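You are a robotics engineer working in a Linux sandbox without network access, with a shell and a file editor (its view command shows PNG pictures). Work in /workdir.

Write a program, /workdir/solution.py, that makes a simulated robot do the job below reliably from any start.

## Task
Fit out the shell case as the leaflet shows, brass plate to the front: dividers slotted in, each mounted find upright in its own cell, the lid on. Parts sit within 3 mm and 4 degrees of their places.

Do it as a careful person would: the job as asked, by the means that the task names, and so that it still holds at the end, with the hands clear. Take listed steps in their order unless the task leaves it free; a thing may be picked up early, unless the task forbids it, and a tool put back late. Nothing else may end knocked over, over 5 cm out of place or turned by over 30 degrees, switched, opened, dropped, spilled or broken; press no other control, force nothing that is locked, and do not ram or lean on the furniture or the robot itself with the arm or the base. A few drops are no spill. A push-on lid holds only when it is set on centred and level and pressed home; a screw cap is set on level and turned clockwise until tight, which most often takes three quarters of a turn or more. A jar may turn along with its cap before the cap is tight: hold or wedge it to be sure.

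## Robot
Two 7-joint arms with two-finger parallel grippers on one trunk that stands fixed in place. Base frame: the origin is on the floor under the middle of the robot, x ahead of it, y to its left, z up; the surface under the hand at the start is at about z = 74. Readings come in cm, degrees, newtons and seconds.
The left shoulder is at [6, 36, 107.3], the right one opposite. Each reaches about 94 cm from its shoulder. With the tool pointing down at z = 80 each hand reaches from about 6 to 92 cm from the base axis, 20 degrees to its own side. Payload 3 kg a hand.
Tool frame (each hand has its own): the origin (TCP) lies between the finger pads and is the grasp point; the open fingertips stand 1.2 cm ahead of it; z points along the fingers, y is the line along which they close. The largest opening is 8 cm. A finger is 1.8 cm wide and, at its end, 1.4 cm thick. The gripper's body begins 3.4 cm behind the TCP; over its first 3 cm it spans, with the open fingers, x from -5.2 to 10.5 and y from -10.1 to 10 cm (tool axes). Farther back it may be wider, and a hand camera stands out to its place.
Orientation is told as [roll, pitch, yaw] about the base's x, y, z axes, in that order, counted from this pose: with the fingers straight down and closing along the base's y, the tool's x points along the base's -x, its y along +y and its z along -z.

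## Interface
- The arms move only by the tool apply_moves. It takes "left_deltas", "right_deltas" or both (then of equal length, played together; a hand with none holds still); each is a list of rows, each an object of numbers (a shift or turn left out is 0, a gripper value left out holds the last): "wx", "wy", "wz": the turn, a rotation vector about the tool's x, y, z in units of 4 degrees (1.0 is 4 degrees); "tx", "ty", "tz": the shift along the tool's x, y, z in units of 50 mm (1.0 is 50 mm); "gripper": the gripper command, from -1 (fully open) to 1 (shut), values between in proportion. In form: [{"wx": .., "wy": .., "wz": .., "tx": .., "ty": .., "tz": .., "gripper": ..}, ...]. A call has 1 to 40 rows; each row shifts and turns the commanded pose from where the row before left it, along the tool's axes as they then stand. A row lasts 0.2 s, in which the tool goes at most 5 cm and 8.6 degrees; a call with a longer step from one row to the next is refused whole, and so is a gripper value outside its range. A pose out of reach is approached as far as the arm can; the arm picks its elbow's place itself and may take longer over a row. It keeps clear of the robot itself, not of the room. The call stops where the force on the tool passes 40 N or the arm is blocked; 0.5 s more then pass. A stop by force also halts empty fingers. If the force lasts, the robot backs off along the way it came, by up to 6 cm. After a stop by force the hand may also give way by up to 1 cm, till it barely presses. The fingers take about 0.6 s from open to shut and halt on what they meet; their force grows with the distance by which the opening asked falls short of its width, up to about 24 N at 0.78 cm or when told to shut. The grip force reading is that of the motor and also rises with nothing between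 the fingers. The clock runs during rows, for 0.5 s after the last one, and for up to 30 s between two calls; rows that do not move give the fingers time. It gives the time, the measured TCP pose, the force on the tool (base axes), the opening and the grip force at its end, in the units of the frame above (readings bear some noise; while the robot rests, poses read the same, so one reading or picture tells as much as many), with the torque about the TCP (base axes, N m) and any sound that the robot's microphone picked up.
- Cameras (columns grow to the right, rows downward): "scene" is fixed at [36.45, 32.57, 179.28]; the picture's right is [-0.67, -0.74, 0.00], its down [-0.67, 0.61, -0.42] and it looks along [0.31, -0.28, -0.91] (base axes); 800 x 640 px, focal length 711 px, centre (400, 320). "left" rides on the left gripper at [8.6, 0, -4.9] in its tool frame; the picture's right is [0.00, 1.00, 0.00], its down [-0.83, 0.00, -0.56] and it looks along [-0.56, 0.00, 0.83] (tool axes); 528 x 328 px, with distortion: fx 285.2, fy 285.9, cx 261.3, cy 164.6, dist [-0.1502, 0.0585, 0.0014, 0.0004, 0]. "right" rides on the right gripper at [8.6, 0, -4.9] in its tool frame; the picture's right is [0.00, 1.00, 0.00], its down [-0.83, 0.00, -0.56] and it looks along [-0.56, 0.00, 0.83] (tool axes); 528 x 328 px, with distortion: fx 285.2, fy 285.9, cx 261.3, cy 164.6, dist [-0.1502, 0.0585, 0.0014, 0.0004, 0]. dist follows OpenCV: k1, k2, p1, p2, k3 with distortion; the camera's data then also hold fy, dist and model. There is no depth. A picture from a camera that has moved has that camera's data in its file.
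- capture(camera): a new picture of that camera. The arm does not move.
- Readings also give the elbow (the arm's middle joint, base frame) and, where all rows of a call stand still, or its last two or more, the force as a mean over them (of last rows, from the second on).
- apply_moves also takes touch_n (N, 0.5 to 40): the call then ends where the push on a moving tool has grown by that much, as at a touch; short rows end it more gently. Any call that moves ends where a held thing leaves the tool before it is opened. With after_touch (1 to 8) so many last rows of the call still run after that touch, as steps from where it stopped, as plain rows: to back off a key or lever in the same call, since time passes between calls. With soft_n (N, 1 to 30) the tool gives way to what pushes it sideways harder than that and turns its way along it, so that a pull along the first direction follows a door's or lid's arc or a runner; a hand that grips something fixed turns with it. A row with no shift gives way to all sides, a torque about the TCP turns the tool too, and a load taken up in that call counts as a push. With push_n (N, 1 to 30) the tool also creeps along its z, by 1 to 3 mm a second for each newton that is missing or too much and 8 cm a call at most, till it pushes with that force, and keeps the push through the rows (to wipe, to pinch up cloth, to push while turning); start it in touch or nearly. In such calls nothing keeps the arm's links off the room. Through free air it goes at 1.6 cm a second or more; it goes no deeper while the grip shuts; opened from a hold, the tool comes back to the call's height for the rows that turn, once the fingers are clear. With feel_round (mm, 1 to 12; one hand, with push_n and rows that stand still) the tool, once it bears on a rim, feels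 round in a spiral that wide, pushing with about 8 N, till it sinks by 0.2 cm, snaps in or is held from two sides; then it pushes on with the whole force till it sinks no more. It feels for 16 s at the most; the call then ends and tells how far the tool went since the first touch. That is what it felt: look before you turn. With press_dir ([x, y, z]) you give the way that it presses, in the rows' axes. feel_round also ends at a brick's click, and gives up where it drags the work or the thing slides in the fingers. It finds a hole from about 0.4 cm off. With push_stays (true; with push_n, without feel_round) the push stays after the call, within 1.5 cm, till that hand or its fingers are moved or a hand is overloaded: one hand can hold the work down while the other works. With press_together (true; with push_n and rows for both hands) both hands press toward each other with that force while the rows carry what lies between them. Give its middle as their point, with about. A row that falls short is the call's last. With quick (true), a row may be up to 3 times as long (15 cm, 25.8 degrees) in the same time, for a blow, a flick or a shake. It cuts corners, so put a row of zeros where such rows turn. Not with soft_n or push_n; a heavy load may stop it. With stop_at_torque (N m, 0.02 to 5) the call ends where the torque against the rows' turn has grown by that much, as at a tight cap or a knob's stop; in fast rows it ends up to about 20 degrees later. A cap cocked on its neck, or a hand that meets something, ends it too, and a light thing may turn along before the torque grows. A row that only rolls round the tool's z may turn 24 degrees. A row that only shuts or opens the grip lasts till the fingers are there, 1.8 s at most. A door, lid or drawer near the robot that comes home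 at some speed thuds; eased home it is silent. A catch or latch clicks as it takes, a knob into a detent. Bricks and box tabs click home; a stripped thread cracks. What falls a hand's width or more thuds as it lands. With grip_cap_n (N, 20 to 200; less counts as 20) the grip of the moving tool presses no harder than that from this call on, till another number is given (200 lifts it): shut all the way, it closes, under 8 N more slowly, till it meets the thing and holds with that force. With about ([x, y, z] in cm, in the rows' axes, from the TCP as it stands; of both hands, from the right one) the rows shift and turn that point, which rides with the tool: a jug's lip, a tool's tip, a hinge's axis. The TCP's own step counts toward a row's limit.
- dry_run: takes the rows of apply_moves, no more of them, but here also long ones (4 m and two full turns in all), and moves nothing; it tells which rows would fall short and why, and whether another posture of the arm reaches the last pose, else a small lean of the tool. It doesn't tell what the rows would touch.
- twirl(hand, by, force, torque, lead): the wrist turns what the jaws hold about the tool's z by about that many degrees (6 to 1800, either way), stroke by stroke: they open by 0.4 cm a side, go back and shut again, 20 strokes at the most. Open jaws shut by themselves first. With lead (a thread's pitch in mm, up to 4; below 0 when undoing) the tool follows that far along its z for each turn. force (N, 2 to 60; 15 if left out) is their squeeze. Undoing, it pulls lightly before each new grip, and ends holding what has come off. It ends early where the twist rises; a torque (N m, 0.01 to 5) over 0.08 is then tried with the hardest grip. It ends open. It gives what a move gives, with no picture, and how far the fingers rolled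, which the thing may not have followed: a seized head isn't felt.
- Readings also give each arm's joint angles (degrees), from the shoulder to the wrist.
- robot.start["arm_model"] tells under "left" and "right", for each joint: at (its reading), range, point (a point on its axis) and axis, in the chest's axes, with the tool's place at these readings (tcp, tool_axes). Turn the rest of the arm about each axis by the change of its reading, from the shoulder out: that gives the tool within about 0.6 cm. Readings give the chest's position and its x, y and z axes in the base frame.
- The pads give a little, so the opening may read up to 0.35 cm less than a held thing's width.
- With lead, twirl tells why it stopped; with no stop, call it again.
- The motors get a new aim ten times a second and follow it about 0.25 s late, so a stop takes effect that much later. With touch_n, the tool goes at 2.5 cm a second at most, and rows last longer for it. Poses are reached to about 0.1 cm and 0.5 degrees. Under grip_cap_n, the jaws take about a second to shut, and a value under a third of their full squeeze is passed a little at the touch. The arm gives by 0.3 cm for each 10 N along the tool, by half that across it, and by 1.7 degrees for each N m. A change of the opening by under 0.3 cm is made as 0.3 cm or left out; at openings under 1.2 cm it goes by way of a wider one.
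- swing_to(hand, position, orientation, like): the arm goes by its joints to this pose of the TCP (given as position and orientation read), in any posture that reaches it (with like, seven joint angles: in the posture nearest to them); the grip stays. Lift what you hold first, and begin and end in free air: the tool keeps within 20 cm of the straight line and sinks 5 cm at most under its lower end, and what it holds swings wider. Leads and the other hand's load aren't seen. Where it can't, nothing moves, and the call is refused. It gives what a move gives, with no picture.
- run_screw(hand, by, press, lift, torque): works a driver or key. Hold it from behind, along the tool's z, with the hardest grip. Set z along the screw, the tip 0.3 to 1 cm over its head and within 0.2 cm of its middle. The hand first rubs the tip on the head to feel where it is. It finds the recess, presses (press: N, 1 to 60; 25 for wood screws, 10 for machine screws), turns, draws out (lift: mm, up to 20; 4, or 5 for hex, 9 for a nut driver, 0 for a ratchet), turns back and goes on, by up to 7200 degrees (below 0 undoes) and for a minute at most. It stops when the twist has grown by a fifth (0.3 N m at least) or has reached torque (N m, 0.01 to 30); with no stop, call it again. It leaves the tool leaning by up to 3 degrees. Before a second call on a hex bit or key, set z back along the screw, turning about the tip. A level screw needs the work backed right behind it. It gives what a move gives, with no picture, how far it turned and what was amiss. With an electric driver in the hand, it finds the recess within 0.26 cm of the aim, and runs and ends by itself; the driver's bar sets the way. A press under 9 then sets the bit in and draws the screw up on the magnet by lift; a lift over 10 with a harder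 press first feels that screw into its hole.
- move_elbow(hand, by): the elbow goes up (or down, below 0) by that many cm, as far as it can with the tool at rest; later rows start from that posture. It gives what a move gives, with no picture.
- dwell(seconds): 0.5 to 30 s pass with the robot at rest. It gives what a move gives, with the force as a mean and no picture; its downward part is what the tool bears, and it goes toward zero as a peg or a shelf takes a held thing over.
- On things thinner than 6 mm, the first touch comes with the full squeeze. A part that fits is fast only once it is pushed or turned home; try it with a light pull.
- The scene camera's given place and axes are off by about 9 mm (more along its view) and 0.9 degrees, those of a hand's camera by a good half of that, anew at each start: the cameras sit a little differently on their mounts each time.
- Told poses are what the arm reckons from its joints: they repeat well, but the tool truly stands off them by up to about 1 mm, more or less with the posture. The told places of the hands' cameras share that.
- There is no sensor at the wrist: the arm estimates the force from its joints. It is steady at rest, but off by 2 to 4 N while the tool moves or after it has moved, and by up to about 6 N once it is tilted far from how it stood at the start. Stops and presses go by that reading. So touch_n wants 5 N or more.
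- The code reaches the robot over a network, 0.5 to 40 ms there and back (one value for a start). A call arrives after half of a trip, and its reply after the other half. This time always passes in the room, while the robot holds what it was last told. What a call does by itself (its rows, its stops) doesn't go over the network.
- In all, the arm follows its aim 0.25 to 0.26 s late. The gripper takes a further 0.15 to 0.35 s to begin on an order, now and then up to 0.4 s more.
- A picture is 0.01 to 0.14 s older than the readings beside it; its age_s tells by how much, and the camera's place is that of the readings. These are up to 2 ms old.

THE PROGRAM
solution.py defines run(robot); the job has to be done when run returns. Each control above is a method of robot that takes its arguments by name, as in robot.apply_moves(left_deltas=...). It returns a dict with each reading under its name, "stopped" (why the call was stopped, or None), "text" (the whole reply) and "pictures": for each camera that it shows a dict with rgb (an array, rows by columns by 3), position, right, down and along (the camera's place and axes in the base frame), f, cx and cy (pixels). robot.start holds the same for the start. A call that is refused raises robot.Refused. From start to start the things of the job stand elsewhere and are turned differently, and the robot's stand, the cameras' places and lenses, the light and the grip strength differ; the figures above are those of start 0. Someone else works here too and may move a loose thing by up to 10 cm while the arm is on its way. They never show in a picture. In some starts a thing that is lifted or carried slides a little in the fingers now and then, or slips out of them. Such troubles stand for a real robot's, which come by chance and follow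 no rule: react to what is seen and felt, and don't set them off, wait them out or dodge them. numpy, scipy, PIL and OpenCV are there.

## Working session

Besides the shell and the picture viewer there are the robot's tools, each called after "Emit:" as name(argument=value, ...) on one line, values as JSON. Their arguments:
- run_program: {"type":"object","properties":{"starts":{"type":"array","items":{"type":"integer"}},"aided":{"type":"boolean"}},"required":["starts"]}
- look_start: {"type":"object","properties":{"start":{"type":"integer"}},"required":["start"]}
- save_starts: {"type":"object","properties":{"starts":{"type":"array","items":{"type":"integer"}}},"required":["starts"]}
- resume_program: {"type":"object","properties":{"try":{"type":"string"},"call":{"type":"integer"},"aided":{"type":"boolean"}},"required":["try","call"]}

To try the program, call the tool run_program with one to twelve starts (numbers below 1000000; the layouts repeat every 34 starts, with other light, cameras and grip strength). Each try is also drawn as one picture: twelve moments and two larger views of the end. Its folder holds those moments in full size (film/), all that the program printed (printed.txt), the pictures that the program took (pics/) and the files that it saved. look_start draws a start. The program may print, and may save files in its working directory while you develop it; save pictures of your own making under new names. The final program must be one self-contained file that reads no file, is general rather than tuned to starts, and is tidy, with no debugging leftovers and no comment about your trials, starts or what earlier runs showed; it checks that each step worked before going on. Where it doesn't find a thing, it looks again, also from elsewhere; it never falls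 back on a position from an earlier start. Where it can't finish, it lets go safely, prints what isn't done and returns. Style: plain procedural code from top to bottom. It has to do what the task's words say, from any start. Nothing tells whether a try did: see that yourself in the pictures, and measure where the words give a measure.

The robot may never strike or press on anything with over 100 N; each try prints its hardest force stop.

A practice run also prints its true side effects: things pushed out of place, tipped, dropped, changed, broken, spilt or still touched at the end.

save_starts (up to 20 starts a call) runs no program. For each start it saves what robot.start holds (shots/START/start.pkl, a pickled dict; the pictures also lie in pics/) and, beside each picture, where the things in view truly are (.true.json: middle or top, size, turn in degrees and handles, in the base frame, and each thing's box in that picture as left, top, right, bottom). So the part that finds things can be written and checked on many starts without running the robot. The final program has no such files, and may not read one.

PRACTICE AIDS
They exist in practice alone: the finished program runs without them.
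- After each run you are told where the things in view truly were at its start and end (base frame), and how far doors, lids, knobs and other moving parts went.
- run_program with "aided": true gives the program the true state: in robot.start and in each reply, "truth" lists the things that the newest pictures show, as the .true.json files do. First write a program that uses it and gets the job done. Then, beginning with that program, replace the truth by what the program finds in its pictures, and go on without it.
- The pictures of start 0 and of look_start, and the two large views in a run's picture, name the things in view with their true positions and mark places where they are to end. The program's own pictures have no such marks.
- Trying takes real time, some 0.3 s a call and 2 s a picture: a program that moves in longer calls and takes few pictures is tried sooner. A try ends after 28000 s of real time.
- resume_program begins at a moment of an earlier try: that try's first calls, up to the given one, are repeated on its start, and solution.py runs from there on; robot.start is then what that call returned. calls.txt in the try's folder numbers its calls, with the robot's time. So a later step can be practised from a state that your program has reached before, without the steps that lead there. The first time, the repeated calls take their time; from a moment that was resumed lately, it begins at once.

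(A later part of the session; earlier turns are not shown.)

View /workdir/v/a.png

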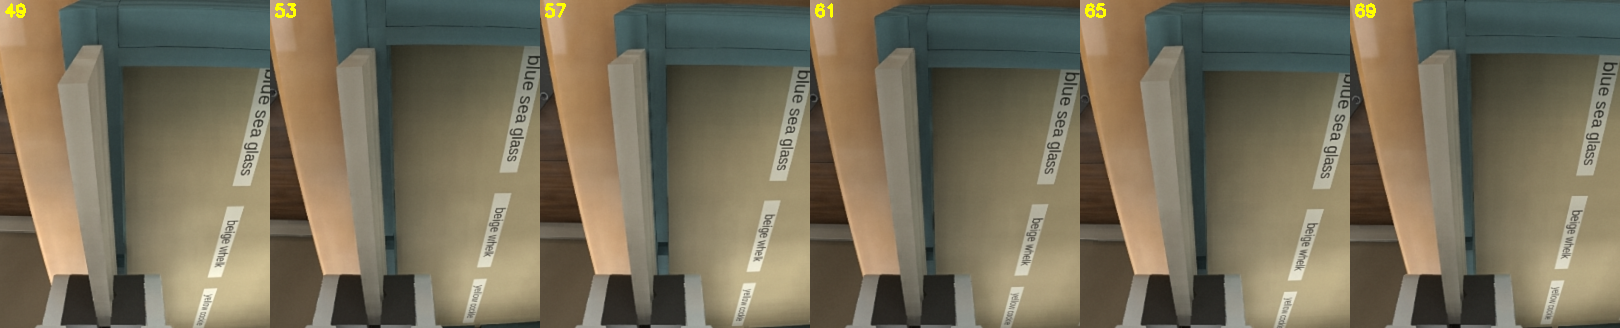

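```bash
cd /workdir && wc -l src/*.py && cat src/h_dividers.py
```

```text
   107 src/a_head.py
    85 src/b_geom.py
   151 src/c_motion.py
   178 src/d_vision.py
    92 src/dbg.py
   204 src/e_parts.py
   220 src/f_survey.py
   284 src/g_looks.py
   351 src/h_dividers.py
   359 src/i_finds.py
   114 src/j_lid.py
    90 src/k_main.py
  2235 total


# ---------------------------------------------------------------- the dividers

def half_turned(pose, turn):
    return pose @ flat_pose((0, 0, 0), turn)


def divider_hold(kind, ahead, height):
    """The tool on a divider's faces, its camera toward the -y end, which lies that far ahead."""
    return tool_pose((0, ahead - DIVIDER_LENGTH[kind] / 2, height), 90)


def turn_into_slot(hand, slot, hold):
    """The half turn with which a hand best brings a divider to its slot; None if it gets there with neither."""
    turn = max((0, 180), key=lambda turn: spare_reach(hand, half_turned(slot_pose(slot), turn) @ hold))
    return turn if spare_reach(hand, half_turned(slot_pose(slot), turn) @ hold) > 0.6 else None


def sees_end(hand, ahead):
    """Whether the end of a divider that a hand holds shows in its camera's picture."""
    return ahead < CAMERA_PLACE[0] - 0.85 + world["mount"][hand][4:] @ (-CAMERA_AXIS[2], CAMERA_AXIS[0])


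def ways_into_slot(slot, pose, gap=DIVIDER_GAP, choices=2):
    """Hands, grips and turns that take an upright divider from a pose to a slot, the best first."""
    kind = slot[0]
    ways = []
    for hand, flip, ahead, height, turn in product(SIDE, (0, 180), ENDS_AHEAD[kind][:choices], DIVIDER_GRIPS, (0, 180)):
        hold = divider_hold(kind, ahead, height)
        pick, place = half_turned(pose, flip) @ hold, half_turned(slot_pose(slot), turn) @ hold
        spare = min(spare_reach(hand, pick), spare_reach(hand, place))
        if spare > 0.6:
            swing = abs(tool_angles(hand, pick)[1] - tool_angles(hand, place)[1])
            merit = (min(room_round(pick, gap, kind), 0.3) - height / 10 + ahead / 50 + 0.1 * sees_end(hand, ahead)
                     - swing / 5000 + min(spare, 2) / 50)
            ways.append((merit, hand, half_turned(pose, flip), hold, turn))
    return sorted(ways, key=lambda way: -way[0])


def draw_board_near(kind):
    """Pulls a board nearer till a hand reaches its far divider from straight above."""
    hand = world["stock"][kind]
    slot = next(slot for slot in reversed(SLOTS) if slot[0] == kind)
    for _ in range(3):
        for distance in np.arange(0, MOST_PULL, 0.5):
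            if ways_into_slot(slot, holder_rows(kind)[-1] @ pose_of((0.2 - distance, 0, 0)), choices=1):
                break
        if distance == 0:
            return
        slide_board(hand, -distance - 0.6)


def locate_divider(kind):
    hand = world["stock"][kind]
    holders = carried(world["boards"][hand], (HOLDERS_AHEAD[0], 0, 2))

    def nearest(view):
        note_finds(view)
        world["lid"] = lid_in(view, world["lid"])
        return next((pose for pose in spot_dividers(view, kind, hand)
                     if all(np.linalg.norm(pose[:3, 3] - point) > 2 for point in world["loose"][kind])), None)

    return seek(f"a {kind} divider", hand, holders + (-2, 0, 0), nearest, 30)


def take_divider(hand, kind, pose, hold):
    """Grips a divider and lifts it from its holders; tells whether it is in the hand."""
    set_gap(hand, DIVIDER_GAP)
    travel(hand, pose @ pose_of((0, -2, 4.5)) @ hold)
    view = look(hand)
    seen = fit_outline([view], pose, divider_outline(kind), (0, 0, 0.5, 0.3, 0.3, 0), (12, 6))[0]
    seen, share, _ = fit_outline([view], seen, end_outline(kind, ANY_CHANGE), (0, 0, 0.5, 0.3, 0.3, 0), (4, 2))
    print("   hover", view["n"], ps(inverse(pose) @ seen), round(share, 2), _)
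    if share < 0.5 or apart(seen, pose)[0] > 0.7:
        return False
    if move(hand, seen @ pose_of(UP * 2.5) @ hold, seen @ hold, step=0.5, touch_n=TOUCH):
        settle(hand, seen @ hold)
        gap = set_gap(hand, 0); st(hand, "gripped")
        if 0.2 < gap < 0.6:
            rise(hand, seen[2, 3] + hold[2, 3] + 1.5, step=0.3)
            rise(hand, DIVIDER_CARRY)
            return True
        set_gap(hand, DIVIDER_GAP)
    rise(hand, CLEAR)
    return False


def hover_over_case(hand, goal, height, screens):
    """Carries a part to the pose that goal() gives, and looks whether the case still stands there."""
    for _ in range(3):
        travel(hand, at_height(goal(), height), height, step=3)
        view = look(hand)
        view["screens"] = screens(view["tool"])
        if check_case(view):
            return
        see_case(hand)
    raise Trouble("the case cannot be made out")


def divider_on_wall(view, kind, rough):
    """The pose of a divider that stands on a wall of the case, under the hand."""
    outline, spread = end_outline(kind, MORE_TEAL), (0, 0, 0.5, 0.15, 0.5, 0)
    fits = [fit_outline([view], rough @ pose_of((0, slid, 0)), outline, spread, (width, 10, 3, 2))
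            for slid, width in ((0, 30), (0, 10), (0.6, 14), (-0.6, 14), (1.2, 14))]
    fits = [fit for fit in fits if fit[1] > 0.5 and abs((inverse(rough) @ fit[0])[0, 3]) < 0.3]
    fit = max(fits, key=lambda fit: fit[1] + 0.2 * (fit[2][4] < 0.1) - apart(fit[0], rough)[0] / 5, default=[rough])
    print("   held", view["n"], ps(inverse(rough) @ fit[0]), fit[1:])
    return fit[0]


def gauge_divider(hand, slot, turn, hold, height):
    """Stands the held divider on a wall, which levels it, and gives the tool's pose on it."""
    kind, place, yaw = slot

    def on_wall():
        middle = np.sign(place) * np.add(CASE_HALF, CASE_INSIDE) / 2
        tops = [world["case"] @ flat_pose((*side * middle, CASE_HEIGHT), yaw + turn) for side in (-1, 1)]
        return max(tops, key=lambda top: spare_reach(hand, top @ hold)) @ hold

    hover_over_case(hand, on_wall, height, lambda tool: [divider_box(kind, tool @ inverse(hold))])
    move(hand, shifted(on_wall(), 0.3 * UP), step=0.3, touch_n=TOUCH)
    move(hand, shifted(on_wall(), -1.2 * UP), step=0.1, touch_n=TOUCH)
    rough = tool_now(hand) @ inverse(tool_pose((0, *hold[1:3, 3]), 90)); print("   on wall", ps(inverse(on_wall() @ inverse(hold)) @ rough))
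    pose = divider_on_wall(look(hand), kind, flat_pose((*rough[:2, 3], TABLE + CASE_HEIGHT), yaw_of(rough)))
    hold = inverse(pose) @ tool_now(hand)
    rise(hand, tool_now(hand)[2, 3] + 0.8, step=0.4)
    return hold


def lower_divider(hand, slot, turn, hold):
    """Lets one end into its slot, then the other, and slides the divider down; tells whether it is home."""
    def stage(height, back=0.0, slant=0.0, aside=0.0, swing=0.0):
        """The tool with the divider's -y end raised, drawn back and set aside, and its other end lifted and swung."""
        end = pose_of((0, -DIVIDER_LENGTH[slot[0]] / 2, 0))
        moved = pose_of((aside, back, height), turned((slant, 0, swing)))
        return half_turned(slot_pose(slot), turn) @ end @ moved @ inverse(end) @ hold

    def sway(middle, *goals):
        """Rubs an end that rests on the wall to and fro, so that it drops into its slot."""
        slack = world["aim"][hand] @ inverse(middle)
        move(hand, *[slack @ goal for goal in goals], step=0.1, turn=0.4, touch_n=JAM)

    above, inside = stage(CASE_DEPTH + 0.5, 0.15, 3), CASE_DEPTH - 0.55
    hover_over_case(hand, lambda: stage(CASE_DEPTH + 0.5, 0.15, 3), above[2, 3],
                    lambda tool: [divider_box(slot[0], tool @ inverse(hold))])
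    settle(hand, stage(CASE_DEPTH + 0.5, 0.15, 3), 0.035)
    creep(hand, stage(inside + 0.2, 0.15, 3)); print("   step A", ps(hold @ inverse(stage(0)) @ tool_now(hand) @ inverse(hold)), reading(hand, "wrist_force"))
    sway(stage(inside + 0.2, 0.15, 3), *[stage(inside + 0.2, 0.15, 3, aside) for aside in (0.25, -0.25, 0)])
    creep(hand, stage(inside, 0.15, 3)); print("   step A2", ps(hold @ inverse(stage(0)) @ tool_now(hand) @ inverse(hold)), reading(hand, "wrist_force"))
    sway(stage(inside, 0.15, 3), stage(inside, -0.2, 3)); print("   step B", ps(hold @ inverse(stage(0)) @ tool_now(hand) @ inverse(hold)), reading(hand, "wrist_force"))
    creep(hand, stage(inside, -0.1)); print("   step C", ps(hold @ inverse(stage(0)) @ tool_now(hand) @ inverse(hold)), reading(hand, "wrist_force"))
    sway(stage(inside, -0.1), *[stage(inside, -0.1, swing=swing) for swing in (1, -1, 0)])
    creep(hand, stage(-0.2, -0.05))
    print("   step D", ps(hold @ inverse(stage(0)) @ tool_now(hand) @ inverse(hold)), reading(hand, "wrist_force"))
    return (tool_now(hand) - stage(0))[2, 3] < 0.25


def seat_divider(slot, hand, turn, hold):
    """Puts the held divider into its slots and lets it go; one that missed them hangs askew and is carried higher."""
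    height = DIVIDER_CARRY
    for along in (0, 0, 0.25, -0.25, 0.5, -0.5):
        hold = gauge_divider(hand, slot, turn, hold, height)
        if lower_divider(hand, slot, turn, shifted(hold, (0, along, 0))):
            set_gap(hand, DIVIDER_GAP)
            rise(hand, CLEAR, step=0.5)
            return
        look(hand); pt(slot[0])
        height = DIVIDER_CARRY + 4
        rise(hand, height, step=0.3)
    raise Trouble(f"a {slot[0]} divider does not go into its slots")


def locate_loose_divider(slot, point):
    """The pose of a divider that has left the fingers near a point, be it in its slot or not."""
    near = [np.array([*point[:2], TABLE + 2]) + offset for offset in ((0, 0, 0), (-5, 8, 0), (5, -8, 0))]
    for target in near + table_places(point):
        hand = nearer_hand(target)
        views = [look_from_afar(hand, target, 30, bearing(hand, target) / 3 + yaw, lean) for yaw, lean in ((-40, -4), (0, 28), (40, -4))]
        note_finds(views[1])
        world["lid"] = lid_in(views[1], world["lid"])
        world["case"] = case_in(views[1], world["case"])
        pose = spot_loose_divider(views, slot, target)
        print("FALLEN", views[0]["n"], None if pose is None else ps(pose @ pose_of(UP * 1.3))); pt(slot[0])
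        if pose is not None:
            return pose
    raise Trouble(f"a {slot[0]} divider is nowhere to be seen")


def grip_fallen(hand, tool, gap, width):
    """Comes down along the tool's axis, grips something that wide and lifts it; tells whether it did."""
    set_gap(hand, gap)
    above = tool @ pose_of(-3.5 * UP)
    travel(hand, above, CLEAR + 2)
    settle(hand, above)
    creep(hand, tool, step=0.35)
    st(hand, "at fallen %.2f" % apart(tool_now(hand), tool)[0])
    if (apart(tool_now(hand), tool)[0] < 0.5 and abs(set_gap(hand, max(width - 0.7, 0), grip_cap_n=20) - width) < 0.4
            and abs(set_gap(hand, 0, grip_cap_n=200) - width) < 0.3):
        st(hand, "gripped")
        rise(hand, tool[2, 3] + 3, step=0.4)
        rise(hand, CLEAR + 2)
        return True
    st(hand, "missed")
    set_gap(hand, gap, grip_cap_n=200)
    move(hand, above, step=0.5)
    return False


def ways_to_hand_over(slot, pose):
    """For a lying divider: a hand that takes it by its edges, and how the other hand then gets it by its faces."""
    kind = slot[0]
    ways = []
    for giver, flip, from_end, camera in product(SIDE, (0, 180), (0.7, 1.3, 2.2, 3.5, 4.5, 5.7), (1, -1)):
        lying = half_turned(pose, flip)
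        down, along = np.array([-np.sign(lying[2, 0]), 0, 0]), np.array([0, camera, 0])
        grip = pose_of((0, DIVIDER_LENGTH[kind] / 2 - from_end, DIVIDER_HEIGHT / 2) + down * (DIVIDER_THICK / 2 + 0.15 - FINGERTIP),
                       np.array([along, np.cross(down, along), down]).T)
        ahead, or_else = ENDS_AHEAD[kind]
        apart_enough = DIVIDER_LENGTH[kind] - from_end - ahead > 9
        hold = divider_hold(kind, ahead if apart_enough and sees_end(OTHER[giver], ahead) else or_else, DIVIDER_GRIPS[0])
        meeting = min((pose_of(HANDOVER, turned((45 * SIDE[giver], 0, 0)) @ turned(UP * yaw)) for yaw in (90, -90)),
                      key=lambda each: (each @ grip)[2, 2])
        turn = turn_into_slot(OTHER[giver], slot, hold)
        if turn is not None and spare_reach(giver, lying @ grip) > 0.4:
            room = room_round(shifted(lying @ grip, 0.45 * UP), LYING_GAP)
            if room > 0.03:
                ways.append((min(room, 0.25) + 0.03 * camera - abs(from_end - 2) / 50, giver, lying, grip, meeting, hold, turn))
    return sorted(ways, key=lambda way: -way[0])


def hand_over(giver, grip, meeting, hold):
    """The other hand takes the divider over in the air; tells whether it has it."""
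    taker = OTHER[giver]
    gives, takes = meeting @ grip, meeting @ hold
    rise(giver, HANDOVER[2] - 4, step=3)
    move(giver, gives, step=3, turn=5, rest=3)
    settle(giver, gives)
    set_gap(taker, 7.5)
    move(taker, takes @ pose_of(-9 * UP), takes @ pose_of(-3 * UP), step=3, rest=3)
    settle(taker, takes @ pose_of(-3 * UP))
    st(giver, "giver %.2f %.2f" % apart(tool_now(giver), gives)); look(taker)
    taken = creep(taker, takes, step=0.5) and 0.2 < set_gap(taker, 0) < 0.6
    st(taker, "taker %.2f %.2f" % apart(tool_now(taker), takes))
    leaver, world["holding"] = (giver, taker) if taken else (taker, giver)
    set_gap(leaver, 4.5)
    back = world["aim"][leaver] @ pose_of(-8 * UP)
    move(leaver, back, step=1.5)
    move(leaver, shifted(back, (0, SIDE[leaver] * 20, 0)))
    park(leaver)
    return taken


def squared_up(pose):
    """The upright or lying pose by which a loose divider is gripped, and by how much it leans off that."""
    roll = np.degrees(np.arctan2(pose[2, 0], pose[2, 2]))
    lean = roll if abs(roll) < 40 else roll - 90 * np.sign(roll)
    rest = lean if abs(lean) < 13 else lean - 12 * np.sign(lean)
    middle = pose_of(UP * DIVIDER_HEIGHT / 2)
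    return nudged(pose @ middle, (0, rest, 0, 0, 0, 0)) @ inverse(middle), abs(rest)


def ways_for_loose(slot, pose):
    """The ways to take a loose divider for which the fingers have room."""
    level, lean = squared_up(pose)
    if tilt_of(level) > 45:
        return ways_to_hand_over(slot, level)
    gap = DIVIDER_GAP + np.radians(lean) * DIVIDER_HEIGHT
    return [(*way, gap) for way in ways_into_slot(slot, level, gap) if room_round(way[2] @ way[3], gap) > 0]


def take_loose_divider(kind, way):
    """Picks up a divider however it rests; gives the hand, its turn and its hold, or None if that failed."""
    if tilt_of(way[2]) <= 45:
        _, hand, pose, hold, turn, gap = way
        return (hand, turn, hold) if grip_fallen(hand, pose @ hold, gap, DIVIDER_THICK) else None
    _, giver, pose, grip, meeting, hold, turn = way
    if not grip_fallen(giver, pose @ grip, LYING_GAP, DIVIDER_HEIGHT):
        return None
    if not any(hand_over(giver, grip, meeting, hold) for _ in range(2)):
        raise Trouble(f"a {kind} divider cannot be handed over")
    return OTHER[giver], turn, hold


def shift_divider(kind, pose, attempt):
    """Slides a divider that the fingers cannot take: nearer if it is out of reach, or else along its length."""
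    middle = pose @ pose_of(UP * DIVIDER_HEIGHT / 2)
    level = flat_pose(middle[:3, 3] - 0.1 * UP, wrapped(heading(middle[:3, 1]) - 90, 180))
    hand, end = nearer_hand(level[:3, 3]), DIVIDER_LENGTH[kind] / 2
    before = world["boards"][hand]

    def room(side):
        return min(room_round(level @ tool_pose((0, y, FINGERTIP + 0.4)), 0) for y in (-side * (end + 2.3), side * (end + 2.5)))

    if spare_reach(hand, level @ tool_pose((0, 0, FINGERTIP))) < 0.5:
        shove(hand, level @ pose_of((DIVIDER_HEIGHT / 2, 0, 0)), (-3, 0, 0))
    else:
        side = max((-SIDE[hand], SIDE[hand])[::(-1) ** (attempt // 3)], key=lambda side: min(room(side), 0.1))
        shove(hand, level @ pose_of((0, -side * end, 0)), (0, 4.5 * side, 0), 0.1)
    survey(hand)
    world["drawn"][hand] += (before - world["boards"][hand])[0, 3]


def take_stock_divider(slot, attempt):
    """Takes a divider from its holders; gives the hand, its turn and its hold, or None if that failed."""
    ways = ways_into_slot(slot, locate_divider(slot[0]))
    if not ways:
        draw_board_near(slot[0])
        return None
    merit, hand, pose, hold, turn = ways[attempt // 2 % len(ways)]
    print("divider", slot, hand, "merit %.2f" % merit, ps(pose), hold[2, 3], turn)
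    return (hand, turn, hold) if take_divider(hand, slot[0], pose, hold) else None


def sits_in_slot(slot, pose):
    ends = [(0, side * DIVIDER_LENGTH[slot[0]] / 2, DIVIDER_HEIGHT / 2) for side in (-1, 1)]
    seen = carried(inverse(slot_pose(slot)) @ pose, ends)
    return np.all(np.abs(seen[seen[:, 1].argsort()] - ends) < (0.6, 3.0, 0.6)) and tilt_of(pose) < 30


def slot_divider(slot):
    """Fits a divider into a slot; one that was dropped goes first, if the fingers can get at it."""
    kind, loose, misses = slot[0], world["loose"][slot[0]], 0
    for attempt in range(14):
        pose, ways = None, []
        if loose:
            pose = locate_loose_divider(slot, loose.pop())
            if sits_in_slot(slot, pose):
                world["slotted"].append(slot); print("RESULT divider", ps(inverse(slot_pose(slot)) @ pose))
                return
            loose.append(pose[:3, 3])
            ways = [] if misses > 1 and squared_up(pose)[1] > 3 else ways_for_loose(slot, pose); print("   ways", [float(round(way[0], 2)) for way in ways[:6]], "tilt %.0f" % tilt_of(pose))
        if not ways and world["taken"][kind] == len(HOLDERS_AHEAD):
            shift_divider(kind, pose, attempt)
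            misses = 0
            continue
        try:
            held = take_loose_divider(kind, ways[attempt // 3 % len(ways)]) if ways else take_stock_divider(slot, attempt)
            if held is None:
                misses += 1
                continue
            seat_divider(slot, *held)
            left_at = slot_pose(slot)
        except Slipped as slip:
            left_at = slip.args[0] @ pose_of((-2, 0, 0))
        if ways:
            loose.pop()
        else:
            world["taken"][kind] += 1
        loose.append(left_at[:3, 3])
    raise Trouble(f"a {kind} divider does not go into its slots")
```

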